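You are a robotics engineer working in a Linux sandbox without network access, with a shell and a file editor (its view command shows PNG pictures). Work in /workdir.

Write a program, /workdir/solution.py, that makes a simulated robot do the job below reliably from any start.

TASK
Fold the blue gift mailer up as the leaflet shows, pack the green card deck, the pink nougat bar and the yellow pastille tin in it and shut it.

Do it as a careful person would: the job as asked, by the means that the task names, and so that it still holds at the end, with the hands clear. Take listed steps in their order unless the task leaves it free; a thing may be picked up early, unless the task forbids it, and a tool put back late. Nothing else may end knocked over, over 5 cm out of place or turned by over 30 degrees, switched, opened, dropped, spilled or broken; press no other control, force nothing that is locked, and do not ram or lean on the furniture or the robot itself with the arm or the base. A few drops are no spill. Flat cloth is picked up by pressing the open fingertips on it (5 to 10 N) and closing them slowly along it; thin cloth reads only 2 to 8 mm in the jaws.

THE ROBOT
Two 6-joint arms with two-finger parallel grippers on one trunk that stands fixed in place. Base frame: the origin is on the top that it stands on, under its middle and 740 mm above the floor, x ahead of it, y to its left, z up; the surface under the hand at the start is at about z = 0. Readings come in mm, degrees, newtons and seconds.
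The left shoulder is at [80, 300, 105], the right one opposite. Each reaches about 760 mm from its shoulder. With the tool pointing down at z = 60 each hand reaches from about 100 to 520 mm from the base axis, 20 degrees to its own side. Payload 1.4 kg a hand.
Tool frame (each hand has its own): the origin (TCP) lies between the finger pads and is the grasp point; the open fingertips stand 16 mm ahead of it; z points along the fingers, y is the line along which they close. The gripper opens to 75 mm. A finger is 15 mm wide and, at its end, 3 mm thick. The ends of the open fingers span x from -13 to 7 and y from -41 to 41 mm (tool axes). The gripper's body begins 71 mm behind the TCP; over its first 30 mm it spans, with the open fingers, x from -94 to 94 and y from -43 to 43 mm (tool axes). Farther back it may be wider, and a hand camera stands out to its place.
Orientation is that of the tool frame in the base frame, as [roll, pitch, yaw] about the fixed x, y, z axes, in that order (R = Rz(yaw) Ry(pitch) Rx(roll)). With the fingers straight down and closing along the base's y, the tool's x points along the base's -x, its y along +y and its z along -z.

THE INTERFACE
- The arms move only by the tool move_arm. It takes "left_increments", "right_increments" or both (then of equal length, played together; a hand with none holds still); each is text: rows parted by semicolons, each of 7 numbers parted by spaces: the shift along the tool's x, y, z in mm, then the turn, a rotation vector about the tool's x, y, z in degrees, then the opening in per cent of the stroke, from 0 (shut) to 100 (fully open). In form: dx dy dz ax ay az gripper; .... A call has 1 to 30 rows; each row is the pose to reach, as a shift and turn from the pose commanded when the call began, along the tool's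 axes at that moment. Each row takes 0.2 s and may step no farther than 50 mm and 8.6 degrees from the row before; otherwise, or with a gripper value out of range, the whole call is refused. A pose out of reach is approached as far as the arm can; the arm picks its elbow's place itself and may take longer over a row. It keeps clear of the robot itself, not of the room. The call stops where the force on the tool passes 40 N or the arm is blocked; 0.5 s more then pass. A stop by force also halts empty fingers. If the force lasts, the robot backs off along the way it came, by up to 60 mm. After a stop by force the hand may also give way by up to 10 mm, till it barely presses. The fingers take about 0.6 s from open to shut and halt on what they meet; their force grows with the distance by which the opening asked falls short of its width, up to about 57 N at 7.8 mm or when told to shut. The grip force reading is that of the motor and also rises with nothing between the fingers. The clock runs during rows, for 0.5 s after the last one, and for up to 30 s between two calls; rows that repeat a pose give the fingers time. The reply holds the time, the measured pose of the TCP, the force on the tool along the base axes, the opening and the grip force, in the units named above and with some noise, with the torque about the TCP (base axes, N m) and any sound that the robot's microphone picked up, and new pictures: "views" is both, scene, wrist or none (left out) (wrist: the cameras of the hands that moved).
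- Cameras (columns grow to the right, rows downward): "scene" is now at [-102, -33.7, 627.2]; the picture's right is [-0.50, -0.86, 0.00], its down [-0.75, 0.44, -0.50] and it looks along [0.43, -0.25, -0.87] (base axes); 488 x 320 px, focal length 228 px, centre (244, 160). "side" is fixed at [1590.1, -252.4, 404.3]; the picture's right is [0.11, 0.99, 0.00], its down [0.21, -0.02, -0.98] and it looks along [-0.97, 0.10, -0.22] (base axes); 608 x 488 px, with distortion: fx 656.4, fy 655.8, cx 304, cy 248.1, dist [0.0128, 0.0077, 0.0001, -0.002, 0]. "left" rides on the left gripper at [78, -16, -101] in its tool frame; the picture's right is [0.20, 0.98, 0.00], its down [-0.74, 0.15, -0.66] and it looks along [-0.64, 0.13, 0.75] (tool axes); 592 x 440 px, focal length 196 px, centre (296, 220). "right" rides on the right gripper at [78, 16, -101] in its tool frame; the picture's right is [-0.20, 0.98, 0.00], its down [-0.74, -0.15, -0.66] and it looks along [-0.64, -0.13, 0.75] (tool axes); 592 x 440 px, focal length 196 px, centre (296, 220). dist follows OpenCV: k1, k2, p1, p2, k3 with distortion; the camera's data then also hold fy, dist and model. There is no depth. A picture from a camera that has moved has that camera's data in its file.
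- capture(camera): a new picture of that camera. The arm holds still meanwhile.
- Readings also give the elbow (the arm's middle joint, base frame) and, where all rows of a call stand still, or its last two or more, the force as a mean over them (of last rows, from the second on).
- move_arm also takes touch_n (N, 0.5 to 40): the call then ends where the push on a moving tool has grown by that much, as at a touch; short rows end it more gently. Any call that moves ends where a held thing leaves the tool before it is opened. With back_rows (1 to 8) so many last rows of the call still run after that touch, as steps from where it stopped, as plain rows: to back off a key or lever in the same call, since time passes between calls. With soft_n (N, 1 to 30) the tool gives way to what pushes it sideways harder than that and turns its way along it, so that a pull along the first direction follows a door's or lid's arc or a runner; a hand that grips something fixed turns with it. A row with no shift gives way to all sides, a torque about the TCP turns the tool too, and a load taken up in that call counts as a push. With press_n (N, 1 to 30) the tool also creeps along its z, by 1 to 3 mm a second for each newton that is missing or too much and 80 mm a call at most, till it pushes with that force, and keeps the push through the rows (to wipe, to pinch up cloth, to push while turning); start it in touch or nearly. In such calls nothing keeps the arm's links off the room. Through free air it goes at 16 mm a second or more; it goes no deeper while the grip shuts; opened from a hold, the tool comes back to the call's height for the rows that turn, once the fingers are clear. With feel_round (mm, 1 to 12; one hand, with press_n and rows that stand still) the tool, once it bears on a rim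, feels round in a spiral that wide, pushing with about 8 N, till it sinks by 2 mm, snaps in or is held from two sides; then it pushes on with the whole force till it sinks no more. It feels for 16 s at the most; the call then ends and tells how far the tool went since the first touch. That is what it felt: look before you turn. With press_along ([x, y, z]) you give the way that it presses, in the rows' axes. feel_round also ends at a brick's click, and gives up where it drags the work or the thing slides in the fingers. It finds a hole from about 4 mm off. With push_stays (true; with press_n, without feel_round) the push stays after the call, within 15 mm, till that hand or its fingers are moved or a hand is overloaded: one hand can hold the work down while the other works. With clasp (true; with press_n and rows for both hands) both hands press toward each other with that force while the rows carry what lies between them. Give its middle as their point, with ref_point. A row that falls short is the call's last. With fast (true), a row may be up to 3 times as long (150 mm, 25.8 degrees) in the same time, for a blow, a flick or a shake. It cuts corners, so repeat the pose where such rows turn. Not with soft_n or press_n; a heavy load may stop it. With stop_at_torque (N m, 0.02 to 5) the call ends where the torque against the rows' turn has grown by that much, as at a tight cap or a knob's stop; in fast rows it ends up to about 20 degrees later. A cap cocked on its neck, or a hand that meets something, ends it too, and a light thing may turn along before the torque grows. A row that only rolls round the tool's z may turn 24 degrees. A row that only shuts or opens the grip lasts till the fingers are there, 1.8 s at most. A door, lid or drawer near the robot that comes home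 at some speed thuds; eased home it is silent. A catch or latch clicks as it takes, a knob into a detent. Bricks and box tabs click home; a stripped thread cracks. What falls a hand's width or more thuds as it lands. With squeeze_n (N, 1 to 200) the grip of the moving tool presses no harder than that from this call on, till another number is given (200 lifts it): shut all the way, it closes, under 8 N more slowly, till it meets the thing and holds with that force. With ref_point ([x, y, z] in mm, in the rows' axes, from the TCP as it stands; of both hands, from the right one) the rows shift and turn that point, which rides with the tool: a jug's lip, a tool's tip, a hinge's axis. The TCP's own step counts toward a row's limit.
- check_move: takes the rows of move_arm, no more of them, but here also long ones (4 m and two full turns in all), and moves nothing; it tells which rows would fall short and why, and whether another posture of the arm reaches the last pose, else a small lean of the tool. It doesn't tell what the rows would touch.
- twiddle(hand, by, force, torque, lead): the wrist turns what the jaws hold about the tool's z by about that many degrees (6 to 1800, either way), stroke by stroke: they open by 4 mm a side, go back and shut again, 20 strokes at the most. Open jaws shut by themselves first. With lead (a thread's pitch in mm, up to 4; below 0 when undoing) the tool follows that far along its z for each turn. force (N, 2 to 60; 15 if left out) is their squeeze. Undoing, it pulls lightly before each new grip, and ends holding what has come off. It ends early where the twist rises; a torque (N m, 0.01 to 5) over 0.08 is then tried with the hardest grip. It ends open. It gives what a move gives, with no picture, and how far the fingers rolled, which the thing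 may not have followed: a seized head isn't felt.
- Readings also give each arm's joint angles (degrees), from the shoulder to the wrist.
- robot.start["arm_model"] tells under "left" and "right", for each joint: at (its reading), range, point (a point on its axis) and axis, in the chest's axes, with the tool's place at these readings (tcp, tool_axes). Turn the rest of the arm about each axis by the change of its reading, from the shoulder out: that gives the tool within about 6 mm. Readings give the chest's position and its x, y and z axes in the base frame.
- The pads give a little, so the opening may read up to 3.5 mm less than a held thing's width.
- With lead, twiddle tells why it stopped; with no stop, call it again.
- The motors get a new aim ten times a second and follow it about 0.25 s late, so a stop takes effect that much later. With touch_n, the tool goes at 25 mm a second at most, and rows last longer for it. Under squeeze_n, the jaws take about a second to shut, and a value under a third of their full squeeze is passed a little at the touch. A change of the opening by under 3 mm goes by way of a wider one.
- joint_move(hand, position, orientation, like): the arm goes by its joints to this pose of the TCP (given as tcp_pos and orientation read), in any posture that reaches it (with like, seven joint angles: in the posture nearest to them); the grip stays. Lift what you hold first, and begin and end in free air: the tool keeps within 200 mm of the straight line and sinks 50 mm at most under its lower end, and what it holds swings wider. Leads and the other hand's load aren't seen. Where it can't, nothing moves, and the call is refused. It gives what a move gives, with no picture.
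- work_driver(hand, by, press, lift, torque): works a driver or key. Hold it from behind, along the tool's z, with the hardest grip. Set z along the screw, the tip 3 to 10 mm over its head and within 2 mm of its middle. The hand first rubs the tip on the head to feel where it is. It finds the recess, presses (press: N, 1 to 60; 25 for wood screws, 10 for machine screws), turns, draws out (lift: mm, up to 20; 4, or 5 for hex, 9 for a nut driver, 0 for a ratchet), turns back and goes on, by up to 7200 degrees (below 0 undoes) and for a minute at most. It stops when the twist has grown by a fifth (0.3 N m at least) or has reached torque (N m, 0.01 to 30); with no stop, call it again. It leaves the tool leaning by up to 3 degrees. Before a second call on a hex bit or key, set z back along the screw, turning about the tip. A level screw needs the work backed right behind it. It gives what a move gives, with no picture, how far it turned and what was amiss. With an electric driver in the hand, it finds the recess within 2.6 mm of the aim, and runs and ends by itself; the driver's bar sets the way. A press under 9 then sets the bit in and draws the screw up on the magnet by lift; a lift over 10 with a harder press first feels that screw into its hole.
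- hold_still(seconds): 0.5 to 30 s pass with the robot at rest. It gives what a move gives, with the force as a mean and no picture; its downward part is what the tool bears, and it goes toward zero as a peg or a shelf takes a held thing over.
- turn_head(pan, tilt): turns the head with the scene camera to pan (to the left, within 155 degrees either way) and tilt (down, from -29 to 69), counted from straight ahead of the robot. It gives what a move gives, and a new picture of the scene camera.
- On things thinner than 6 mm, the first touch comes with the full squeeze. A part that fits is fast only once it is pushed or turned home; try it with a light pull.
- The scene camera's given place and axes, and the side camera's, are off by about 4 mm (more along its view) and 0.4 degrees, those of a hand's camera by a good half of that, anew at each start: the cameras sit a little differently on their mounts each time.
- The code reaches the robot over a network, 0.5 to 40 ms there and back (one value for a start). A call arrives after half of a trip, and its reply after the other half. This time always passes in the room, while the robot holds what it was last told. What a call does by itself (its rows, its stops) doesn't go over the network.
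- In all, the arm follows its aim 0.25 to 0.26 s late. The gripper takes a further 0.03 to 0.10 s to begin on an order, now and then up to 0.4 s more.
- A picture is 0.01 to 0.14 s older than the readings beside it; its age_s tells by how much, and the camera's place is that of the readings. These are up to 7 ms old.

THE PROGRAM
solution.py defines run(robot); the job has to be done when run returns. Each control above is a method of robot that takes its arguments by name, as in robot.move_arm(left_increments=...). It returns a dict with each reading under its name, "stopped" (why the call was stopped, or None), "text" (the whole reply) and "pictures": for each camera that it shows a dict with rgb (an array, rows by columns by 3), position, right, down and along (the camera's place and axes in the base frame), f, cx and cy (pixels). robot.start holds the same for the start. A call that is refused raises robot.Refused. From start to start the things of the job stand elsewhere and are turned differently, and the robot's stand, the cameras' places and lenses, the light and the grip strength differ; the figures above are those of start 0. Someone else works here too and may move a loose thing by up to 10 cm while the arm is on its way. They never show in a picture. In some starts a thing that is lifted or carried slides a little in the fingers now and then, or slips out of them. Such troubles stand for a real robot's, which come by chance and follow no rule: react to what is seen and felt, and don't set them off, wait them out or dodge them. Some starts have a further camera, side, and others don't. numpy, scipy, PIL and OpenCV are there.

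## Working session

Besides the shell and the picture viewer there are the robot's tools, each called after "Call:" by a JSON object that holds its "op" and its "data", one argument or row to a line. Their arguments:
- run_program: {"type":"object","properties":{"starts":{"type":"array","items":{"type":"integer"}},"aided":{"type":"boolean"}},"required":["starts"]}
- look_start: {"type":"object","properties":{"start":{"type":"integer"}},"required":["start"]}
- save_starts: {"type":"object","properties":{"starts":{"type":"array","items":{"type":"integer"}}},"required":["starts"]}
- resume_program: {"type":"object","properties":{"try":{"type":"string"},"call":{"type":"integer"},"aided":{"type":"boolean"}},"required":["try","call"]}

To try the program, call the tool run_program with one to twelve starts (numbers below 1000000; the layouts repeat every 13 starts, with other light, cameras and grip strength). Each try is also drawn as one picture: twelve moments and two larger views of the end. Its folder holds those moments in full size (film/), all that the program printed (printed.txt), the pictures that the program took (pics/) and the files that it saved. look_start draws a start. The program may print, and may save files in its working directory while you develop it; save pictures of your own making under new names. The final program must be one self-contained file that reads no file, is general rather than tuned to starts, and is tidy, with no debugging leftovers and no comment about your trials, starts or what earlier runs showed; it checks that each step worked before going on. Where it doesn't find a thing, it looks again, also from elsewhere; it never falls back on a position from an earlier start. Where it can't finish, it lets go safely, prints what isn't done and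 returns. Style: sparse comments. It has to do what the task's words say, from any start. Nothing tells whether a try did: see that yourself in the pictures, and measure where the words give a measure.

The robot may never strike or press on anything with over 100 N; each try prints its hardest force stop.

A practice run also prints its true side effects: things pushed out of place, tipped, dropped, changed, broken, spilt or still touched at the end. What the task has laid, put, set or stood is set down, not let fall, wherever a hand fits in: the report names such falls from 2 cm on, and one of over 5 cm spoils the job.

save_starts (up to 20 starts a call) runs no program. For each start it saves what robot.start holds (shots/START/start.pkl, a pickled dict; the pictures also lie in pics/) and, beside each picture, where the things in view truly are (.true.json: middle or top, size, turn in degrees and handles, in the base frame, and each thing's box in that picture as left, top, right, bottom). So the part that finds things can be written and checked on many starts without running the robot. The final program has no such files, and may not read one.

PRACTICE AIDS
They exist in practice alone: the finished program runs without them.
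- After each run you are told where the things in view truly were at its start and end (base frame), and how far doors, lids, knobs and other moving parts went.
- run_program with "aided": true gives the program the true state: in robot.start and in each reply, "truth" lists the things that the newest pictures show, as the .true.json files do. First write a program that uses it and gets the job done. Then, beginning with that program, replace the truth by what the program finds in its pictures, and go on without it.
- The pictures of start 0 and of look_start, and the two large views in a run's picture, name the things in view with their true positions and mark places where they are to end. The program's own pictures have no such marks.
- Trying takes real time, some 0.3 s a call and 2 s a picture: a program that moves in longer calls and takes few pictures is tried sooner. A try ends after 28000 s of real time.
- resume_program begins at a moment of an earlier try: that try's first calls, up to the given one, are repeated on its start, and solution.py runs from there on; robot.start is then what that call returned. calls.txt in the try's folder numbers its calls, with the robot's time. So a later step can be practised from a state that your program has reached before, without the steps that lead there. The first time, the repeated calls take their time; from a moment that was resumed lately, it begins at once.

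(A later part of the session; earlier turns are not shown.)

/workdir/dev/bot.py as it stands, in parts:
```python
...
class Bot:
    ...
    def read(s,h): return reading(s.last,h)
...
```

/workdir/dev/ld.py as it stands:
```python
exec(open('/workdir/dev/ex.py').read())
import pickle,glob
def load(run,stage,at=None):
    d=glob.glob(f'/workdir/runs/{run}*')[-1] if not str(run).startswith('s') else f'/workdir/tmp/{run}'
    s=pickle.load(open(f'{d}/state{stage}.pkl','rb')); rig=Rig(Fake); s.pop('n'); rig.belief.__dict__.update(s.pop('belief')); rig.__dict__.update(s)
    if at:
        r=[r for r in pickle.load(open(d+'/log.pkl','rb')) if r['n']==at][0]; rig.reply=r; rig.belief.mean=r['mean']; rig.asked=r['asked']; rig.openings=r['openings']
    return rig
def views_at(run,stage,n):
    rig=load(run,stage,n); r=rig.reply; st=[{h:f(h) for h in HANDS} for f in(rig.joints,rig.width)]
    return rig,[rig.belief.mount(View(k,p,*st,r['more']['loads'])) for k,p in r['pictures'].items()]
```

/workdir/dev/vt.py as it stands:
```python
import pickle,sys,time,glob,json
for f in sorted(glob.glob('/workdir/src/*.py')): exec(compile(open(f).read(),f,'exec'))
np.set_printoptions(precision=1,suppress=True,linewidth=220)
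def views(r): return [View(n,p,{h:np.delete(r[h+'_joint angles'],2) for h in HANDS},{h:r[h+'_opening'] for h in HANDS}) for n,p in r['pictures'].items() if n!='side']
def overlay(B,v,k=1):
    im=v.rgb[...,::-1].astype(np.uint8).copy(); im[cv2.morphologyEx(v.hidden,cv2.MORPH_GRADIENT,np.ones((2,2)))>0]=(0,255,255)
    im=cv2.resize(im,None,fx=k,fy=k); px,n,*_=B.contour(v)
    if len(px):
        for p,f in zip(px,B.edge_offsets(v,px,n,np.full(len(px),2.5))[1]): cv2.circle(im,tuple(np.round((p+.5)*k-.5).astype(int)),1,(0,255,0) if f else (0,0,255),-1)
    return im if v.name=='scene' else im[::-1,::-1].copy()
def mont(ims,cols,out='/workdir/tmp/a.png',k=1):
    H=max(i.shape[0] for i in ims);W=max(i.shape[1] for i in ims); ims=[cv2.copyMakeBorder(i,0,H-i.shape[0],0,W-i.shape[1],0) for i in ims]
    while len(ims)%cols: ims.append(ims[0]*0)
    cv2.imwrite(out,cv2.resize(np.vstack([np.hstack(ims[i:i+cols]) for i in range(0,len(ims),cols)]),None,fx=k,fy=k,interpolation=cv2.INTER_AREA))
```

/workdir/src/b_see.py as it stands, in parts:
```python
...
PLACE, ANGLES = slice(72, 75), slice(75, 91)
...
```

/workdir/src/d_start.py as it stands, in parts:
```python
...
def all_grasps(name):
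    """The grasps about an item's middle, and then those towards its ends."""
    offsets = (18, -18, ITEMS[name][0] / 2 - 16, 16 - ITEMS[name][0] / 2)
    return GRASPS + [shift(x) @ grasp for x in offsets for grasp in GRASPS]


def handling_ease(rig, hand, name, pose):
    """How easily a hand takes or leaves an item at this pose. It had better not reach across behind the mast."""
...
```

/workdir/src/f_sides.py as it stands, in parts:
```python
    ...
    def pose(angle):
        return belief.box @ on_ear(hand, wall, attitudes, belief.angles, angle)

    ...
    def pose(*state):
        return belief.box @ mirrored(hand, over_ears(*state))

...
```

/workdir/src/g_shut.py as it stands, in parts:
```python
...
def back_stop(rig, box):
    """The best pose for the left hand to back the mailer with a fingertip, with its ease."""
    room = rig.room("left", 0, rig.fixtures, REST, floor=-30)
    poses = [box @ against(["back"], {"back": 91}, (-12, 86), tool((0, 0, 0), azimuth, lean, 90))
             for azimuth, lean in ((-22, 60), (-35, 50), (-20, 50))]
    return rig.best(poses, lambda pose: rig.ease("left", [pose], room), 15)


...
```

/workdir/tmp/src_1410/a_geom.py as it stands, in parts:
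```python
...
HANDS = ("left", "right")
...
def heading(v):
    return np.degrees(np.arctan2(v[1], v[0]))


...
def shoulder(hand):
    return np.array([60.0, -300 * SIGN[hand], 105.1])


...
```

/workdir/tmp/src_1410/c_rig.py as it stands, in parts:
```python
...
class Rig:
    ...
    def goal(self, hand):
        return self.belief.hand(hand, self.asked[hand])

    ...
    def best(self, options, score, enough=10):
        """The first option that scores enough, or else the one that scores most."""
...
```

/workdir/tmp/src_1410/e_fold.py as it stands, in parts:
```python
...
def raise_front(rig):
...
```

```bash
cd /workdir && grep -n "LEAFLET" src/*.py; grep -n "def find_leaflet" -A42 src/b_see.py; sed -n 14,40p dev/sim.py | cut -c1-260; cat dev/leaf.py; python - <<'E'
import json
for s in (4,11):
    t=json.load(open(f'/workdir/shots/{s}/pics/000_scene.true.json'))
    print([x for x in (t if isinstance(t,list) else t.get('things',t)) if 'leaflet' in str(x)])
E
```

```text
src/b_see.py:401:LEAFLET_HALF = np.array([210.0, 152, 6])
src/b_see.py:402:LEAFLET_FACE = turn(62 * X) @ shift(y=LEAFLET_HALF[1])
src/b_see.py:420:            return np.array([sample(mask, view.project(origins + apply(turn(yaw * Z) @ LEAFLET_FACE, spots))).mean(1)
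src/b_see.py:426:    return planar(*place) @ LEAFLET_FACE if scores.max() > 0.1 else None
src/c_rig.py:241:        berths = [[min(berth, 2.5) if half[0] == LEAFLET_HALF[0] else 1] for half in halves]
src/d_start.py:51:            rig.fixtures = [*BODY, (leaflet @ shift(z=-60), LEAFLET_HALF + 60 * Z)]
405:def find_leaflet(view, panels):
406-    """Pose of the leaflet's face, known by its nine bluish drawings on cream paper, or None."""
407-    warmth = -view.tint / (view.colour[..., 0] + view.colour[..., 2] + 1)
408-    paper = (warmth > 0.02) & (warmth < 0.11) & (view.colour[..., 0] > 80)
409-    ink = (warmth < -0.04) > cv2.dilate(view.card(panels), np.ones((5, 5), np.uint8))
410-    drawings = cuboid((-134, 0, 134), (-103, -12, 73), (0,))
411-    between = cuboid((-198, -67, 67, 198), (-142, -55, 32, 114), (0,))
412-    around = np.vstack([cuboid((-222, 222), (-120, 0, 120), (0,)), cuboid((-170, 0, 170), (-164, 164), (0,))])
413-    place = apply(view.pose, 700 * Z) * [1, 1, 0]
414-    for span, step, blur in (((500, 600, 180), (16, 16, 6), 3), ((24, 24, 6), (3, 3, 1), 2)):
415-        xs, ys, yaws = (np.arange(p - r, p + r, d) for p, r, d in zip(place, span, step))
416-        origins = cuboid(xs, ys, (0,))[:, None]
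417-
418-        def share(mask, spots):
419-            mask = cv2.GaussianBlur(np.float32(mask > view.hidden), (0, 0), blur)
420-            return np.array([sample(mask, view.project(origins + apply(turn(yaw * Z) @ LEAFLET_FACE, spots))).mean(1)
421-                             for yaw in yaws])
422-
423-        scores = share(ink, drawings) * (share(paper, between) - 0.7 * share(paper, around))
424-        i, j = np.unravel_index(scores.argmax(), scores.shape)
425-        place = np.r_[origins[j, 0, :2], yaws[i]]
426-    return planar(*place) @ LEAFLET_FACE if scores.max() > 0.1 else None
427-
428-
429-def find_table(views, panels):
430-    """Map of how far each cell lies inside the table's plain grey top."""
431-    top = np.zeros(GRID.shape[:2], bool)
432-    for view in views:
433-        colours, seen = view.colours_at(GRID, view.colour)
434-        smooth = ndimage.morphological_gradient(np.log(colours.mean(2) + 5), 3) < 0.12
435-        top |= ndimage.binary_opening(seen & smooth & (np.ptp(colours, axis=2) < 0.08 * colours.max(2)), np.ones((5, 5)))
436-    card = sample(views[0].card(panels), views[0].project(GRID)) > 0
437-    labels, _ = ndimage.label(top | ndimage.binary_dilation(card, iterations=6))
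438-    top &= np.isin(labels, labels[card | (norm(GRID, axis=2) < 150)])
439-    hull = cv2.convexHull(np.argwhere(top | card)[:, ::-1].astype(np.int32))
440-    return CELL * ndimage.distance_transform_edt(cv2.fillConvexPoly(np.zeros(labels.shape, np.uint8), hull, 1))
EDGE={0:(420,-50),5:(440,-42),7:(430,-47),8:(440,-42),12:(400,-47)}
def layout(k):
    T={}
    for f in glob.glob(f'/workdir/shots/{k}/pics/*.true.json'):
        for t in json.load(open(f))['things']:
            if 'size' in t and 'centre' in t: T[t['name']]=[*t['centre'][:2],t['yaw']]
    if k in TABLE: x,y=TABLE[k]; T['table']=[x-310,y+530,90]
    else: x,a=EDGE[k]; T['table']=[*apply(planar(x,0,a),[60,-310,0])[:2],a]; T['mailer leaflet']=[*apply(planar(30,-165,a),[-210,-96,0])[:2],a+180]
    return T
class Sim:
    Refused=type('Refused',(Exception,),{})
    def __init__(s,seed,err=1.,mu=1.2,mut=.5,soft=.09,keep=.57,jit=0):
        s.rng=r=np.random.default_rng(seed); s.L=L=layout(seed%13); st=pickle.load(open(f'/workdir/shots/{seed%13}/start.pkl','rb')); s.G=[]; meshes=[]; s.soft=soft; s.keep=keep
        for n in list(ITEMS)+['blue gift mailer']: L[n]=L[n]+jit*r.uniform(-1,1,3)*([12,12,180] if n in ITEMS else [6,6,2])
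        def geom(body,V,col,kind,name,mass=.05,mu=mut,edge=None):
            i=len(s.G); s.G.append((body,faces(V),col,edge,name)); meshes.append(f'<mesh name="m{i}" vertex="{fmt(V/1000)}"/>')
            ct,ca={'L':(1,2|4|8),'R':(2,1|4|8),'card':(4,15),'room':(8,7),'none':(0,0)}[kind]
            return f'<geom name="{name}#{i}" type="mesh" mesh="m{i}" mass="{mass}" contype="{ct}" conaffinity="{ca}" friction="{mu} .003 .0001" condim="{4 if mu>1 else 3}"/>'
        W=geom('world',apply(planar(*L['table']),cuboid((-530,530),(-310,310),(-30,0))),(165,163,156),'none','tablev')
        W+=f'<geom name="table#" type="box" size=".53 .31 .015" pos="{fmt([L["table"][0]/1000,L["table"][1]/1000,-.015])}" euler="0 0 {np.radians(L["table"][2])}" contype="8" conaffinity="7" friction="{mut}"/>'
        W+=geom('world',apply(planar(*L['mailer leaflet']),[(x,y,z) for x in(-210,210) for y,z in((-96,0),(96,0),(96,240),(78.4,249))]),(170,162,148),'room','leaflet')
        for x,y in itertools.product((-134,0,134),(48,138,222)): W+=geom('world',apply(planar(*L['mailer leaflet'])@shift(y=-96)@turn(55*X),cuboid((x-40,x+40),(y-28,y+28),(0,1))),(70,90,125),'none','ink')
        W+=geom('world',np.array([p+[14*cos(a),14*sin(a),4] for p in(20*X,np.array([-175,0,580])) for a in range(0,360,45)]),(95,103,125),'room','mast')
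        s.E={}; act=''
        for h in HANDS:
            g=SIGN[h]; k=h[0].upper(); s.E[h]=E=dict(dq=r.normal(0,[.6,.8,.8,1.8,1.5,1.5])*err,cam=shift(*r.normal(0,1.4,3)*err)@turn(r.normal(0,.15,3)*err))
            Z0=np.array([0,0,0,0,90,0.]); C=links(h,Z0); A=arm_shapes(h,Z0); loc=lambda i,j:apply(inv(C[j]),A[i])*[.85,.85,1]; dark=(62,62,62)
import pickle,numpy as np,sys,re
for d in sys.argv[1:]:
    L=pickle.load(open(d+'/log.pkl','rb')); old=None; lines=open(d+'/out.txt').read().split('\n')
    fn=[(int(m[2]),m[1]) for l in lines if (m:=re.search(r'> (\w+).*call (\d+)',l))]
    o=[]
    for r in L:
        for x in r.get('truth') or []:
            if 'leaflet' in x['name']:
                p=np.r_[x['centre'][:2],x['yaw']]
                if old is not None and abs(p-old[1]).max()>3: o.append('%d-%d %s %s'%(old[0],r['n'],[f for n,f in fn if n<r['n']][-1],(p-old[1]).astype(int)))
                if old is None or abs(p-old[1]).max()>3: old=(r['n'],p)
                else: old=(r['n'],old[1])
    if o: print(d[-11:],'; '.join(o))
[{'name': 'mailer leaflet', 'centre': [390.0, -204.0, 133.0], 'size': [420.0, 193.0, 265.0], 'yaw': -89.0, 'tilt': 0, 'foot_top_z': [0.0, 265.0], 'box': [287, 40, 488, 177]}]
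[{'name': 'mailer leaflet', 'centre': [428.0, -171.0, 133.0], 'size': [420.0, 193.0, 265.0], 'yaw': -91.0, 'tilt': 0, 'foot_top_z': [0.0, 265.0], 'box': [263, 32, 422, 163]}]
```

```bash
cd /workdir && sed -i 's/((-96,0),(96,0),(96,240),(78.4,249))/((-96,0),(96,0),(52,265),(46.5,268))/; s/turn(55\*X)/turn(62*X)/g' dev/sim.py && sed -i 's/{"back": 91}, (-12, 86)/{"back": 91}, (-12, 95)/' src/g_shut.py && cat src/g_shut.py && (nohup ./batch "0 99 tries=2 moves=1" 4 11 >/dev/null 2>&1 &)
```

```text
# ---------------------------------------------------------------- packing

PACK_PLACE = np.array([270.0, 0, -90])


def packing(grasp, level):
    """The hand's pose in the mailer's frame when it lays an item down at this level."""
    heel_room = 75 * max(0, grasp[2, 0]) * np.sign(grasp[0, 0])
    return shift(heel_room, 3, level) @ grasp


def move_to_packing(rig, enough=24):
    """Sets the mailer between the hands unless they reach its lid easily enough."""
    belief = rig.belief
    rooms = {hand: rig.room(hand, 60, rig.fixtures, REST, floor=-30) for hand in HANDS}
    poses = [*[on_wing(belief.angles, angle, WING_GRIP) for angle in (0, 50, WING_BEND)],
             on_wing(belief.angles, 0, OVER_WING), packing(GRASPS[1], CARD),
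             *[guiding(85, *state)[0] for state in ((0, 30, 138, 15), (0, 90, 138), (LOWERED,), (34, 60, 125, 14))]]

    def carrier(box):
        return rig.best(HANDS, lambda hand: grip_ease(rig, hand, [belief.box, box], LEANING)[0], 20)

    def ease(box):
        return min(carrier(box)[0], back_stop(rig, box @ shift(y=16))[0] + 12,
                   *[rig.ease(hand, [box @ mirrored(hand, pose) for pose in poses], rooms[hand]) for hand in HANDS])

    if ease(belief.box) < enough and ease(place := place_near(rig, PACK_PLACE, ease, 30)) > ease(belief.box) + 3:
        hand = carrier(place)[1]
        rig.travel(OTHER[hand], REST)
        bring(rig, hand, place)
        let_go(rig, hand)


def shows_inside(rig, name, *cameras):
    """Whether much of an item's colour shows within the mailer's walls."""
    def share(view):
        within = view.cover([apply(rig.belief.box, cuboid((-80, 80), (-48, 48), (CARD, 60)))]) > view.hidden
        whole = view.cover([apply(rig.belief.box @ shift(z=20), item_corners(name))])
        return (item_mask(view, name) & within).sum() / (whole.sum() + 200)
    return max(map(share, check(rig, *cameras, moved=3))) > 0.2


def fetch(rig, name):
    """Picks an item up by its middle. One that is hemmed in is first taken out by its end."""
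    def central(grasp):
        return any(grasp is other for other in GRASPS)

    for _ in range(3):
        hand = pick(rig, name, lambda hand, grasp: np.inf if central(grasp) else 2)
        if central(rig.grasps[hand]):
            return hand
        put_aside(rig, hand)
    raise Trouble(f"the {name} is hemmed in")


def lay_in(rig, name):
    """Lays an item in the mailer on top of those that are there."""
    belief, level = rig.belief, CARD + sum(ITEMS[other][2] for other in rig.packed)
    hand = fetch(rig, name)
    grasp = rig.grasps[hand]
    pose = packing(turn(180 * Z * (grasp[0, 0] * SIGN[hand] < 0)) @ grasp, level)
    over = turn(6 * X) @ shift(z=110 - level) @ pose
    rig.travel(hand, belief.box @ over)
    check(rig, "scene", hand, moved=3)
    set_down(rig, hand, belief.box @ pose, belief.box @ over, 8)
    return hand


def pack(rig, name):
    if name in rig.items or not shows_inside(rig, name, "scene"):
        if not shows_inside(rig, name, lay_in(rig, name), "scene"):
            raise Trouble(f"the {name} is not in the mailer")
    rig.packed.append(name)


# ---------------------------------------------------------------- shutting

# Flaps bent no farther than needed press on the walls from inside, which keeps the lid shut.
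WING_BEND, TUCK_BEND = 94, 118
LOWERED = 56
OVER_WING, WING_GRIP, LID_GRIP = (shift(0, 127, PIVOT) @ turn(-90 * X) @ tool((x, 0, z), 180, 63, 180)
                                  for x, z in ((122, 105), (120, 56), (68, 52)))


def spanning(a, b, azimuth, lean):
    """Pose and opening of a hand with its fingertips at two points, leaning as nearly as it can in this way."""
    across = (a - b) / norm(a - b)
    side = np.cross(across, tool(a, azimuth, lean)[:3, 2])
    pose = shift(*(a + b) / 2)
    pose[:3, :3] = np.c_[side / norm(side), across, np.cross(side / norm(side), across)]
    return pose, norm(a - b)


def on_wing(angles, angle, grip):
    return fold({**angles, "right wing": angle})["right wing"] @ grip


def grip_wings(rig, hands, grip):
    """These hands grip their wings. Returns a function that gives a hand's pose for an angle of its wing."""
    belief = rig.belief

    def pose(hand, angle=None, spot=grip):
        angle = belief.angles[f"{hand} wing"] if angle is None else angle
        return belief.box @ mirrored(hand, on_wing(belief.angles, angle, spot))

    move_to_packing(rig, 4)
    for hand in sorted(HANDS, key=lambda hand: norm((rig.goal(hand) - belief.box)[:2, 3])):
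        rig.travel(hand, pose(hand, spot=OVER_WING), 40)
    check(rig, *hands, "scene", moved=2)
    rig.move({hand: [*[Step(pose(hand, spot=spot), speed=80) for spot in (OVER_WING, WING_GRIP, grip)],
                     Step(opening=0, wait=0.6)] for hand in hands}, squeeze_n=40)
    if not all(grips_card(rig, hand) for hand in hands):
        raise Trouble("a hand missed its wing")
    return pose


def on_tuck(angles, angle):
    return against(["tuck"], {**angles, "tuck": angle}, (-25, 281), tool((0, 0, 0), 180, 57, 250))


def fold_tuck(rig):
    """The right hand bends the tuck while the left one grips the lid together with its flat wing."""
    belief = rig.belief

    def pose(angle):
        return belief.box @ on_tuck(belief.angles, angle)

    held = grip_wings(rig, ["left"], LID_GRIP)
    belief.expect("left wing", 0, 2)
    start = belief.angles["tuck"]
    rig.travel("right", shift(*-20 * belief.panels()["tuck"][:3, 2]) @ pose(start), 0)
    check(rig, "right", moved=1)
    rig.go("right", *[Step(pose(angle), speed=80) for angle in np.linspace(start, TUCK_BEND, 9)], Step(wait=3),
           *[Step(pose(angle)) for angle in (100, 75, 50)], Step(shift(z=25) @ pose(50)))
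    rig.go("left", Step(opening=20, wait=0.4), Step(held("left", 0, WING_GRIP)), Step(held("left", 0, OVER_WING), 40))
    belief.expect("lid", belief.angles["lid"], 4)
    gauge(rig, "tuck", (0, 100), "scene", *HANDS)


def fold_wings(rig):
    """Each hand turns its wing while the other one keeps the mailer in place."""
    belief, pose = rig.belief, grip_wings(rig, HANDS, WING_GRIP)
    for hand in HANDS:
        rig.go(hand, *[Step(pose(hand, angle)) for angle in np.linspace(belief.angles[f"{hand} wing"], WING_BEND, 6)],
               Step(wait=3), *[Step(pose(hand, angle)) for angle in (78, 64, 50)])
    rig.move({hand: [Step(opening=30, wait=0.4), Step(pose(hand, 50, OVER_WING))] for hand in HANDS})
    belief.expect("lid", belief.angles["lid"], 3)
    check(rig, *HANDS, "scene", moved=4, spans=[span(f"{hand} wing", 0, 80) for hand in HANDS])


def guiding(back, lid, wing=106, spot=119, off=1):
    """The right hand with one fingertip on a spot of its wing and the other that far behind the lid."""
    panels = fold({"back": back, "lid": lid, "right wing": wing})
    return spanning(apply(panels["lid"], (60 + 2 * off, 224 - off, -2 - off)),
                    apply(panels["right wing"], (spot, 187, -1)), 158 + lid / 4, 50)


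def lower_lid(rig):
    """Both hands hold the wings in while they lower the lid until the side walls keep them.

    The wings are first pushed at their very ends, since more force would slide the light mailer away."""
    belief = rig.belief

    def step(hand, *state):
        pose, opening = guiding(belief.angles["back"], *state)
        return Step(belief.box @ mirrored(hand, pose), min(opening, STROKE), 70)

    def start(hand):
        return step(hand, belief.angles["lid"], min(50, belief.angles[f"{hand} wing"]) - 20, 138, 15)

    move_to_packing(rig, 4)
    for hand in HANDS:
        rig.travel(hand, *start(hand)[:2])
    check(rig, "scene", *HANDS, moved=2)
    lid = belief.angles["lid"]
    states = [*[(lid, wing, 138, 8) for wing in (45, 60, 75, 90, 100)], *zip(np.linspace(lid, LOWERED, 6))]
    rig.move({hand: [start(hand), *[step(hand, *state) for state in states], Step(wait=3)] for hand in HANDS})
    ends = {hand: step(hand, LOWERED - 22, 60, 125, 14) for hand in HANDS}
    rig.move({hand: [step(hand, LOWERED, 80), end, Step(shift(z=30) @ end.goal)] for hand, end in ends.items()})
    for hand in HANDS:
        belief.expect(f"{hand} wing", 88, 1)
    belief.expect("back", 91, 1)
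    gauge(rig, "lid", (0, 60), "scene", *HANDS)


def cornering(angles, lid, tuck):
    """The right hand with a fingertip on either side of the crease between lid and tuck."""
    panels = fold({**angles, "lid": lid, "tuck": tuck})
    return apply(panels["lid"], (8, 193, 0)), apply(panels["tuck"], (8, 271, 0))


def lid_span(wings=(88,)):
    """The ways in which the lid may stand once its flaps are folded."""
    return [{"left wing": left, "right wing": right, "tuck": np.interp(lid, (60, 72), (65, 90)), "lid": lid}
            for left, right, lid in itertools.product(wings, wings, range(0, 93, 4)) if lid < 40 or left == right == 88]


def view_profile(rig, guesses):
    """Measures the lid from low down on both sides, where it shows against the room."""
    for hand in HANDS[::-1]:
        room = rig.room(hand, STROKE)
        poses = [rig.belief.box @ mirrored(hand, turn(bearing * Z) @ tool((190, 0, 35), 180, lean, 180))
                 for lean in (30, 10) for bearing in (0, 15, -15, 30)]
        rig.travel(hand, rig.best(poses, lambda pose: rig.ease(hand, [pose], room))[1], STROKE)
    check(rig, *HANDS, "scene", moved=4, spans=[guesses])


def back_stop(rig, box):
    """The best pose for the left hand to back the mailer with a fingertip, with its ease."""
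    room = rig.room("left", 0, rig.fixtures, REST, floor=-30)
    poses = [box @ against(["back"], {"back": 91}, (-12, 95), tool((0, 0, 0), azimuth, lean, 90))
             for azimuth, lean in ((-22, 60), (-35, 50), (-20, 50))]
    return rig.best(poses, lambda pose: rig.ease("left", [pose], room), 15)


def shut_lid(rig):
    """The right hand pinches the tuck in so that it passes behind the front wall, then pushes the lid home."""
    belief = rig.belief

    def step(rear, front, speed=50):
        pose, opening = spanning(front, rear, 180, 28)
        return Step(belief.box @ pose, opening, speed)

    def pressing(lid):
        rear = cornering(belief.angles, lid, 90)[0]
        return step(rear, rear - [0, 72, 0])

    def start():
        return step(*cornering(belief.angles, belief.angles["lid"], belief.angles["tuck"]))

    def backing(gap):
        return back_stop(rig, belief.box @ shift(y=gap))[1]

    rig.travel("left", backing(16), 0)
    check(rig, "scene", "left", moved=1)
    rig.go("left", Step(backing(-3), speed=30))
    rig.travel("right", start().goal @ shift(z=-45), STROKE)
    check(rig, "scene", "right", moved=3)
    level, lid = 180 - belief.angles["back"], belief.angles["lid"]
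    pinching = np.linspace((lid, belief.angles["tuck"]), (level - 46, 122), 5)[1:]
    states = [*pinching, (level - 36, 122), (level - 29, 114)]
    rig.go("right", Step(start().goal, speed=60), *[step(*cornering(belief.angles, *state)) for state in states],
           pressing(level - 27), squeeze_n=10)
    check(rig, "scene", "right", moved=3, spans=[[{"lid": level - 27, "tuck": tuck} for tuck in (56, 62, 68, 74, 96)]])
    if belief.angles["tuck"] > 85:
        rig.go("right", *[pressing(level - gap) for gap in (16, 8, -2)], Step(wait=4),
               Step(shift(z=12) @ pressing(level + 2).goal, speed=20))
    rig.go("right", Step(shift(z=60) @ rig.goal("right")))
    rig.go("left", Step(backing(16)))
    view_profile(rig, lid_span())
```

```bash
cd /workdir && grep -v '^ *fit' runs/085_start80/out.txt | head -50 | cut -c1-220; cat dev/ex.py; cat dev/trace.py | head -90
```

```text
== 0 find the mailer
m 1 t2 l d[-1  0  1] F[-1  0  0] o75.0 r d[ 0  0 -1] F[ 0 -1  2] o75.0 | 138 109 2 -103 0
> locate_leaflet call 4 t5
> calibrate left call 7 t10
 m 8 t15 l d[-2  2 -1] F[-1  0  0] o75.0 | 138 109 2 -103 0
 m 11 t21 l d[0 0 0] F[-1  0  0] o75.0 | 138 109 2 -103 0
 m 14 t28 l d[0 1 0] F[-2  2  0] o75.0 | 138 109 2 -103 0
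 m 15 t29 l d[0 0 0] F[-3  1  0] o75.0 | 138 109 2 -103 0
< calibrate (<<run_path>.View object at 0x7,<<run_path>.View object at 0x7,<<run_path>.View object at 0x7)
m 20 t36 l d[-1  0  1] F[ 0  0 -1] o75.0 | 138 109 2 -103 0
> calibrate right call 20 t36
 m 21 t40 r d[2 0 0] F[ 0 -1  0] o75.0 | 138 109 2 -103 0
 m 24 t47 r d[-1  1  0] F[-1 -2 -1] o75.0 | 138 109 2 -103 0
 m 27 t50 r d[ 2 -1 -2] F[ 0 -3 -1] o75.0 | 138 109 2 -103 0
< calibrate (<<run_path>.View object at 0x7,<<run_path>.View object at 0x7,<<run_path>.View object at 0x7)
m 32 t58 r d[ 0 -1 -1] F[0 0 0] o75.0 | 138 109 2 -103 0
== done 0 call 32 t58 cpu12
== 1 fold the front wall up
near [204.  40.   0. -77.] 4s ease 20
near [265. 152.   0. -60.] 26s ease 20
> pick green card deck  call 32 t58
 m 33 t90 l d[0 1 0] F[-1  0 -1] o75.0 | 138 109 2 -103 0
 m 35 t92 l d[0 0 0] F[-2 -1 -1] o75.0 | 138 109 2 -103 0
 m 37 t97 l d[0 0 0] F[-1 -1 -2] o56.4 | 138 109 2 -103 0
< pick left
> set_down left [ 249. -415.    5.  -30.] [ 249. -415.   55.  -30.] 16 call 37 t97
RETRY ['raise_front:1534', 'clear_area:1315', 'park:1298', 'set_down:1233', 'travel:962', 'reach:811'] the left hand cannot reach its place box [ 136.   111.9 -103. ] err [-2.   2.9  0. ] z2 t0
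> recover  call 37 t97
 m 38 t103 l d[0 0 0] F[0 0 0] o56.4 | 138 109 2 -103 0
 m 39 t105 r d[0 0 0] F[0 0 0] o75.0 | 138 109 2 -103 0
 > measure_afresh (..) call 39 t105
 m 43 t106 r d[ 0 -1  0] F[1 0 0] o75.0 | 138 109 2 -103 0
 m 44 t108 l d[ 1 -1  0] F[2 0 1] o56.4 | 138 109 2 -103 0
 > put_aside left call 44 t108
  > set_down left [325. 341.   5. -60.] [325. 341.  55. -60.] 16 call 44 t108
   m 45 t112 l d[-2  0 -1] F[2 0 0] o56.4 | 138 109 2 -103 0
   m 46 t113 l d[-1  0  1] F[0 2 8] o56.4 | 138 109 2 -103 0
   m 47 t116 l d[ 0  0 -1] F[-1  0  1] o73.4 | 138 109 2 -103 0
  < set_down True
 m 48 t119 l d[1 0 0] F[0 0 0] o73.4 | 138 109 2 -103 0
 > measure_afresh (..) call 48 t119
near [206.  38.   0. -77.] 3s ease 18
near [ 288.  254.    0. -153.] 20s ease 18
> pick green card deck  call 51 t119
 m 52 t146 l d[0 0 1] F[1 1 2] o73.4 | 138 109 2 -103 0
 m 54 t151 l d[0 0 1] F[ 0  0 -2] o56.4 | 138 109 2 -103 0
< pick left
> set_down left [ 249. -415.    5.  -30.] [ 249. -415.   55.  -30.] 16 call 54 t151
RETRY ['raise_front:1534', 'clear_area:1315', 'park:1298', 'set_down:1233', 'travel:962', 'reach:811'] the left hand cannot reach its place box [ 134.1  113.1 -103. ] err [-3.9  4.1  0. ] z2 t0 F 8/-0
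> recover  call 54 t151
exec(open('/workdir/dev/vt.py').read())
class Fake: start={**{h+'_joint angles':np.insert(REST,2,0) for h in HANDS},**{h+'_opening':0 for h in HANDS}}
def mkrig(leaf=None):
    r=Rig(Fake)
    r.belief.hand=lambda h,q,e=None: links(h,q)[4]; r.belief.aim=solve
    if leaf:
        import pickle; P,h=pickle.load(open('/workdir/dev/leaf4.pkl','rb')); r.fixtures.append((shift(leaf[0]-290,leaf[1]-4)@P,h))
    return r
def chart(title,f,xs=range(180,301,40),ys=range(-140,201,20)):
    print(title); print('   ',*['%3d'%(y/10) for y in ys])
    for x in xs: print(x,*['%3s'%(lambda e:'.' if e<3 else int(min(e,99)))(f(x,y)) for y in ys])
from scipy.spatial import ConvexHull
np.set_printoptions(precision=1,suppress=True,linewidth=200)
DENSE={n:(lambda e:np.vstack([e.mean(0)+(e-e.mean(0))*f for f in (1,.85,.7,.55,.4,.25,.1)]))(SAMPLES[OWNERS==k]) for k,n in enumerate(PANELS)}
_H={}
def hands_gap(a,b): return (norm(apply(a,BULK[:,:3])[:,None]-apply(b,BULK[:,:3]),axis=2)-BULK[:,3]-BULK[:,3:]).min()
def gaps(hand,pose,angles,opening=0,lim=10):
    """pose in box frame"""
    if (hand,opening) not in _H: _H[hand,opening]=[ConvexHull(s).equations for s in hand_shapes(hand,opening)]
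    P=fold(angles,inv(pose)); o={}
    for n,e in DENSE.items():
        p=apply(P[n],e)
        for part,E in zip(('fin','heel','fin','heel','palm','wrist','cam','brk'),_H[hand,opening]):
            g=(p@E[:,:3].T+E[:,3]).max(1).min()-1.5; k=part+'-'+''.join(w[0] for w in n.split()) if ' ' in n else part+'-'+n
            if g<min(lim,o.get(k,99)): o[k]=int(round(g))
    return o


# ================= development tracing (not part of the final program)
import pickle, time, traceback, os, functools
np.set_printoptions(precision=1, suppress=True, linewidth=220)
DEV = dict(out=None, truth={}, n=0, log=[], depth=0, ims=[], dir='.', first=0, last=99, state=None)
def say(*a): print(' ' * DEV['depth'] + ' '.join(map(str, a)), file=DEV['out'], flush=True)
def short(n): return ''.join(w[0] for w in n.split()) if ' ' in n else n[0].upper()
TRUE_NAMES = {'front wall': 'front', 'back wall': 'back', 'tuck flap': 'tuck', 'lid tuck': 'tuck'}
for _s in HANDS: TRUE_NAMES.update({f'{_s} outer wall': f'{_s} outer', f'{_s} wall top': f'{_s} top', f'{_s} inner wall': f'{_s} inner', f'front {_s} ear': f'{_s} front ear', f'back {_s} ear': f'{_s} back ear', f'{_s} lid wing': f'{_s} wing', f'lid {_s} wing': f'{_s} wing'})
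def true_line(rig):
    T, B = DEV['truth'], rig.belief; b = T.get('base'); o = []
    if b and 'centre' in b: o.append('box %s err %s z%.0f t%s' % (B.mean[PLACE], np.r_[B.mean[PLACE][:2] - b['centre'][:2], wrap(B.mean[PLACE][2] - b['yaw'])], b['centre'][2], b.get('tilt')))
    if (type(rig.robot).__name__ == 'Sim'): o[-1:] = ['box %s t%s' % (B.mean[PLACE], b['tilt'])] + ['%s%s' % (h[0], (inv(B.box) @ rig.pose(h) - inv(planar(*b['centre'][:2], b['yaw'])) @ rig.robot.body(h + 'tip'))[:3, 3]) for h in HANDS if rig.asked[h][0] > 0]
    for c in CREASES:
        t = T.get(c, {}).get('now', np.nan)
        if abs(t) > 2 or abs(B.angles[c]) > 2: o.append('%s %.0f/%.0f' % (short(c), B.angles[c], t))
    return ' '.join(o)
_call, _fit = Rig.call, Belief.fit
def call(self, control, **k):
    v = _call(self, control, **k); r = self.reply; DEV['n'] += 1; DEV['rig'] = self
    for t in r.get('truth') or []:
        n = t['name'].replace('blue gift mailer', '').strip() or 'base'; DEV['truth'][TRUE_NAMES.get(n, n)] = t
    odd = {a: b for a, b in r.items() if 'reach' in a or a in ('sound', 'heard') or 'leant' in a or a == 'stopped' and b}
    if odd: say('!!', DEV['n'], *[a[:5] + ' ' + str(b).replace('the arm would ', '') for a, b in odd.items()])
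    if control == 'move_arm' and DEV.get('moves'):
        T = DEV['truth']; b = T.get('base', {}); old = DEV.setdefault('old', {}); ch = ['%s%.0f' % (short(c), T[c]['now']) for c in CREASES if 'now' in T.get(c, {}) and abs(T[c]['now'] - old.get(c, 0)) > 1.5 and not old.update({c: T[c]['now']})]
        say('m', DEV['n'], 't%.0f' % r['clock'], *['%s d%s F%s o%.1f' % (h[0], (self.pose(h) - self.goal(h))[:3, 3].round().astype(int), self.force(h).round().astype(int), self.width(h)) for h in HANDS if h + '_increments' in k or DEV['moves'] == 2], '|', *['%.0f' % x for x in (*b.get('centre', ()), b.get('yaw', 0), b.get('tilt') or 0)], *ch)
    if not (type(self.robot).__name__ == 'Sim'): DEV['log'].append(dict(r, n=DEV['n'], mean=self.belief.mean.copy(), cov=self.belief.cov.copy() if v else None, asked=dict(self.asked), openings=dict(self.openings), more=dict(items=dict(self.items), loads=dict(self.loads), packed=list(self.packed), clicks=self.clicks, grasps=dict(self.grasps), work_areas=self.work_areas), pictures={a.name: r['pictures'][a.name] for a in v}))
    return v
def fit(self, views):
    m = _fit(self, views); say('fit', DEV['n'], ''.join(v.name[0] for v in views), '%.2f' % m, true_line(DEV['rig']))
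    for v in views:
        im = v.rgb[..., ::-1].astype(np.uint8).copy(); im[cv2.morphologyEx(v.hidden, cv2.MORPH_GRADIENT, np.ones((2, 2))) > 0] = (0, 255, 255); px, n, *_ = self.contour(v)
        if len(px):
            for p, f in zip(px, self.edge_offsets(v, px, n, np.full(len(px), 2.5))[1]): cv2.circle(im, tuple(np.round(p).astype(int)), 1, (0, 255, 0) if f else (0, 0, 255), -1)
        cv2.imwrite('%s/ov_%03d_%s.jpg' % (DEV['dir'], DEV['n'], v.name[0]), im if v.name == 'scene' else im[::-1, ::-1])
    return m
Rig.call, Belief.fit = call, fit
def brief(a):
    if isinstance(a, Stage): return ''
    if isinstance(a, np.ndarray) and a.shape == (4, 4): return str(np.r_[a[:3, 3], heading(a[:, 0])].round())
    if isinstance(a, list) and len(a) > 5 or getattr(a, 'ndim', 0) > 2: return '..'
    if isinstance(a, (list, tuple)): return '(' + ','.join(map(brief, a[:3])) + ')'
    return '%.1f' % a if isinstance(a, float) else '' if callable(a) else str(a)[:30]
def traced(f):
    @functools.wraps(f)
    def g(rig, *a, **k):
        say('>', f.__name__, *map(brief, a), 'call', DEV['n'], 't%.0f' % rig.reply['clock']); DEV['depth'] += 1
        try: r = f(rig, *a, **k)
        finally: DEV['depth'] -= 1
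        if r is not None and not callable(r): say('<', f.__name__, brief(r))
        if (type(rig.robot).__name__ == 'Sim'):
            h = {k: round(v) for k, v in rig.robot.hits.items() if v > 1}; rig.robot.hits.clear()
            if h: say('  hits', h)
        return r
    return g
for _n, _f in list(globals().items()):
    if type(_f).__name__ == 'function' and _f.__code__.co_varnames[:1] == ('rig',) and _n not in ('true_line', 'footprint', 'back_stop', 'beside', 'fetch', 'mind_leaflet', 'best_place', 'lid_place', 'bend_place', 'front_place', 'grips_card', 'hand_over', 'holds_front', 'lay_in', 'locked', 'carry_out', 'parking_places', 'park', 'back_off', 'withdraw', 'fold_side', 'work_place', 'side_place', 'pinch', 'bear_evenly', 'place_near', 'check', 'holds', 'inside_table', 'fixture_gap', 'note_items', 'slide_way', 'clear_area', 'locate_blank', 'best_stroke', 'set_aside', 'let_go', 'pin_down', 'holding', 'free_places', 'take_front', 'behind_wing', 'behind_corner', 'flattest', 'swing_back') and 'ease' not in _n: globals()[_n] = traced(_f)
def told(f):
    def g(rig, *a):
        try: return f(rig, *a)
        except Exception as e: say('RETRY', [f'{f.name}:{f.lineno}' for f in traceback.extract_tb(e.__traceback__) if f.name not in ('g', 'go', 'move', '<lambda>')], str(e)[:150], true_line(rig)); raise
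    return g
recover = told(recover)
def run(robot):
    global ATTEMPTS; ATTEMPTS = DEV.get('tries') or ATTEMPTS
    DEV['out'] = DEV['out'] or open(DEV['dir'] + '/out.txt', 'w'); rig = DEV['rig'] = Rig(robot)
    if DEV['state']:
        s = pickle.loads(DEV['state']); DEV['n'] = s.pop('n'); rig.belief.__dict__.update(s.pop('belief')); rig.__dict__.update(s)
    try:
        for i, stage in enumerate(STAGES):
            if not DEV['first'] <= i <= DEV['last']: continue
            t = time.process_time(); say('==', i, stage.name)
            if m := carry_out(rig, stage._replace(work=told(stage.work))): raise Trouble(m)
            say('== done', i, 'call', DEV['n'], 't%.0f' % rig.reply['clock'], 'cpu%.0f' % (time.process_time() - t))
            s = {k: v for k, v in rig.__dict__.items() if k not in ('robot', 'reply')}; s.update(belief=rig.belief.__dict__, n=DEV['n']); pickle.dump(s, open(f"{DEV['dir']}/state{i + 1}.pkl", 'wb'))
            if (type(robot).__name__ == 'Sim'): pickle.dump(robot.__dict__, open(f"{DEV['dir']}/sim{i + 1}.pkl", 'wb'))
        say('ALL DONE')
    except Exception as e: say('FAILED', [f'{f.name}:{f.lineno}' for f in traceback.extract_tb(e.__traceback__) if f.name != 'g'], repr(e)); print('failed')
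    finally:
        say('end', 't%.1f' % rig.reply['clock'], {k: round(v) for k, v in vars(robot).get('hits', {}).items() if v > 1}, true_line(rig)); say('items', *[(t.get('centre'), t.get('yaw'), t.get('tilt')) for k, t in DEV['truth'].items() if k in ITEMS])
        if DEV['log']: pickle.dump(DEV['log'], open('log.pkl', 'wb'))
_near = best_place
def best_place(*a):
    t = time.process_time(); p = _near(*a); say('near', brief(p), '%.0fs' % (time.process_time() - t), 'ease %.0f' % a[-2](p)); return p
_move = Rig.move
def move(self, plans, **k):
    if DEV.get('moves') != 3 or any(s.goal is not None and s.goal.ndim == 1 for p in plans.values() for s in p): return _move(self, plans, **k)
    for steps in itertools.zip_longest(*plans.values(), fillvalue=Step()): _move(self, {h: [s] for h, s in zip(plans, steps)}, **k)
```

```bash
cd /workdir && cat > dev/relay.py <<'E'
import sys,time
exec(open('/workdir/dev/ld.py').read())
def pick(rig,name,later_ease):
    grasps=all_grasps(name); pose=rig.items[name]
    def ease(o):
        least=min(12,handling_ease(rig,o[0],name,pose@grasps[o[1]]))
        return min(least,later_ease(o[0],grasps[o[1]]) if least>-10 else -200)
    near=sorted(HANDS,key=lambda h:norm(pose[:3,3]-shoulder(h)))
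    e,(h,i)=rig.best([(h,i) for i in range(len(grasps)) for h in near],ease)
    print('  pick',name,pose[:2,3],h,i,'ease %.0f'%e,'own %.0f'%handling_ease(rig,h,name,pose@grasps[i]),flush=True); del rig.items[name]; rig.loads[h],rig.grasps[h]=name,grasps[i]; return h
def set_down(rig,h,pose,over,gap):
    print('   down',pose[:2,3],'ease %.0f'%handling_ease(rig,h,rig.loads[h],pose),flush=True); del rig.loads[h],rig.grasps[h]; return True
def slide(rig,goal,ease): print('  slide to',goal[:2,3],heading(goal[:,0])); 
def fold_front(rig): pass
for run in sys.argv[1:]:
    rig=load(run,1); print(run,rig.belief.mean[PLACE]); t=time.time(); raise_front(rig); print('  %.0fs'%(time.time()-t))
E
timeout 550 python dev/relay.py 085_start80 084_start75
```

```text
085_start80 [ 136.   111.9 -103. ]
  pick pink nougat bar [ 213.6 -150.6] right 0 ease 12 own 25
   down [ 210. -410.] ease 21
  pick green card deck [325.5 322.6] left 0 ease -100 own 25
   down [ 210. -110.] ease 11
  pick green card deck [ 200. -110.] right 1 ease 12 own 25
   down [ 190. -490.] ease 18
  slide to [265.3 151.9] -60.34685213679991
  60s
084_start75 [132.7 120.7 -79. ]
  pick pink nougat bar [ 249.9 -292.4] right 0 ease 12 own 17
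   down [ 230. -310.] ease 17
  pick green card deck [293.8 404.5] left 0 ease -100 own 25
   down [280. -60.] ease 5
  pick green card deck [280. -70.] right 25 ease 6 own 6
   down [ 222. -390.] ease 18
  slide to [286.5 257.6] -148.6545662432347
  80s
```

```bash
cd /workdir && awk 'length>120{print FILENAME":"FNR": "$0}' src/*.py; ./sum 4 11
```

```text
src/a_geom.py:106:                   *[(5, x, s * y, z, radius) for x, y, z, radius in ((-8, 37, -94, 16), (-89, 24, -78, 12), (-8, 1, -12, 14))
src/b_see.py:435:         top |= ndimage.binary_opening(seen & smooth & (np.ptp(colours, axis=2) < 0.08 * colours.max(2)), np.ones((5, 5)))
src/d_start.py:368:             plans[hand] = [Step(rig.pushing(hand, pose, pull - 8 * Z), speed=70) for pose, pull in zip(poses[1:], pulls)]
src/e_fold.py:161:     return rig.best(grips, lambda grip: rig.ease(hand, [on_wall(hand, box, front, grip) for box in boxes], clearance), 20)
src/e_fold.py:237:     return flattest(rig, (box @ mirrored("left", lid @ tool((72, 146 + back / 10, -1), 218 + more / 2, 90 - skew - more, -15)
4: 2 call 151 t267 cpu46 FAILED Trouble('the mailer is not as it should be')
   RETRY [bend_back:357, bring:285] the right hand fell short of its place
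   RETRY [recover:77, measure_afresh:54, check:89] the mailer is not as it should be
   RETRY [recover:77, measure_afresh:54, check:89] the mailer is not as it should be
11: 7 call 330 t544 cpu14 
```

```bash
cd /workdir && sed -n '/^== 2/,$p' tmp/s4/out.txt | cut -c1-250 | tail -42; cat film | head -20
```

```text
 m 166 t294 r d[ 31 106   5] F[-1  0  1] o2.9 | 156 272 14 -100 5
 !! 167 right row 1 q [71.6 36.  84.5 19.3 52.7 15.3] gap 85 other 1
 m 167 t295 r d[26 76 10] F[1 0 0] o2.9 | 156 272 14 -100 5
 !! 168 right row 4 q [68.2 41.9 80.2 20.8 40.7 18.7] gap 97 other 2
 m 168 t296 r d[29 67 12] F[ 1 -1  1] o2.9 | 150 272 10 -99 9 F127 B41
RETRY ['bend_back:357', 'bring:285'] the right hand fell short of its place box [218.8 174.3 -92.3] t9 r[-99.2 -82.7  -0.1] F 76/127 B 41/41
> recover  call 168 t296
 m 169 t297 l d[0 0 0] F[ 0 -1  1] o0.0 | 150 272 10 -99 9
 !! 170 right row 1 q [70.8 39.6 79.4 24.  49.5 15.9] gap 92 other -0
 m 170 t298 r d[ 73 -15   4] F[-1  0  1] o2.9 | 150 272 10 -99 9
 !! 171 right row 1 q [69.1 41.8 78.1 24.  43.4 17.4] gap 98 other 2
 m 171 t299 r d[ 73 -16   3] F[2 0 1] o2.9 | 150 272 10 -99 9
 > measure_afresh (..) call 171 t299
  fit 174 slr 0.87 box [143.2 272.  -98.2] t9 r[-2.4  1.5 -0.3] F 92/127 B 30/40
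   hits {'Rfin-front': 19}
 m 175 t299 l d[ 1 -1  0] F[-1 -1 -2] o0.0 | 150 272 10 -99 9
 m 176 t305 r d[ 2 10  3] F[-6  1  6] o18.2 | 315 -275 162 -172 139 F-69 B15 L14 lw-4 lo-11 ro-1
 > measure_afresh (..) call 177 t306
  fit 180 slr 0.00 box [143.2 272.  -98.2] t140 F 64/-69 B 100/16 L -0/14 lw -0/-5 lo -0/-11
  fit 180 slr 0.00 box [ 115.8  309.7 -106.7] t140 F 84/-69 B 100/16 L -0/14 lw -0/-5 lo -0/-11
  fit 180 slr 0.00 box [ 116.1  409.1 -106.2] t140 F 84/-69 B 100/16 L -0/14 lw -0/-5 lo -0/-11
  fit 180 slr 0.06 box [ 388.1  -83.2 -123.1] t140 F 38/-69 B 59/16 L -0/14 lw -0/-5 lo -0/-11
RETRY ['recover:77', 'measure_afresh:54', 'check:89'] the mailer is not as it should be box [143.2 272.  -98.2] t140 F 92/-69 B 30/16 L -0/14 lw -0/-5 lo -0/-11
> recover  call 180 t306
 m 181 t307 l d[0 0 0] F[-1  2  0] o0.0 | 308 -276 158 -172 140 lo-12 rfe0
 m 182 t309 r d[ 1 -1  0] F[0 0 0] o33.8 | 261 -234 161 -160 136 F-33 B52 L29 lw0 lo-2
 > measure_afresh (..) call 182 t309
  fit 185 slr 0.00 box [143.2 272.  -98.2] t136 F 64/-33 B 100/52 L -0/29 lo -0/-2
  fit 185 slr 0.00 box [ 115.8  309.7 -106.7] t136 F 84/-33 B 100/52 L -0/29 lo -0/-2
  fit 185 slr 0.00 box [ 116.1  409.1 -106.2] t136 F 84/-33 B 100/52 L -0/29 lo -0/-2
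  fit 185 slr 0.07 box [ 363.8  -85.3 -150.4] t136 F 38/-33 B 36/52 L -0/29 lo -0/-2
 m 186 t310 r d[-1  1  1] F[ 0  0 -2] o33.8 | 261 -234 161 -160 136 F-29
 m 187 t311 l d[ 1 -1  0] F[-1  0 -1] o0.0 | 262 -234 161 -160 136 F-26
 > measure_afresh (..) call 187 t311
  fit 190 slr 0.00 box [143.2 272.  -98.2] t136 F 64/-26 B 100/52 L -0/29 lo -0/-2
  fit 190 slr 0.00 box [ 115.8  309.7 -106.7] t136 F 84/-26 B 100/52 L -0/29 lo -0/-2
  fit 190 slr 0.00 box [ 116.1  409.1 -106.2] t136 F 84/-26 B 100/52 L -0/29 lo -0/-2
  fit 190 slr 0.08 box [ 363.   -85.1 -151. ] t136 F 39/-26 B 36/52 L -0/29 lo -0/-2
RETRY ['recover:77', 'measure_afresh:54', 'check:89'] the mailer is not as it should be box [143.2 272.  -98.2] t136 F 92/-26 B 30/52 L -0/29 lo -0/-2
FAILED ['run:75'] Trouble('the mailer is not as it should be')
end t310.7 {'Rfin-front': 19, 'Lupper-front': 27, 'Lupper-base': 19, 'leaflet-right wing': 9, 'leaflet-tuck': 8, 'front-leaflet': 17, 'base-leaflet': 11, 'leaflet-lid': 3, 'leaflet-left outer': 10, 'leaflet-left wing': 3, 'leaflet-left front ear': 15
items ([-7.0, 489.7, 8.0], 179.9, 0) ([-14.3, -109.4, 8.0], -0.7, 0) ([242.2, -353.2, 8.1], -91.0, 0)
#!/usr/bin/env python
"""film seed t0 t1 n [ex,ey,ez (box frame eye)] [ax,ay,az] [f]"""
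import sys,pickle; sys.path.insert(0,'/workdir/dev'); from sim import *
a=sys.argv; s=Sim.__new__(Sim); s.__dict__=pickle.load(open(f'/workdir/tmp/s{a[1]}/end.pkl','rb')); ims=[]; B=None
for t in np.linspace(float(a[2]),float(a[3]),int(a[4])):
    tt,q=min(s.frames,key=lambda f:abs(f[0]-t)); s.d.qpos[:]=q; mujoco.mj_kinematics(s.m,s.d)
    if B is None: B=s.body('base'); B=planar(*B[:2,3],-90)
    im=s.view(apply(B,eval(a[5]) if a[5:] else (200,-420,330)),apply(B,eval(a[6]) if a[6:] else (0,0,60)),float(a[7]) if a[7:] else 330,340,260).copy(); cv2.putText(im,'%.1f'%tt,(4,14),0,.5,(255,255,0)); ims.append(im)
while len(ims)%4: ims.append(im*0)
cv2.imwrite('/workdir/tmp/a.png',np.vstack([np.hstack(ims[i:i+4]) for i in range(0,len(ims),4)])[...,::-1])
```

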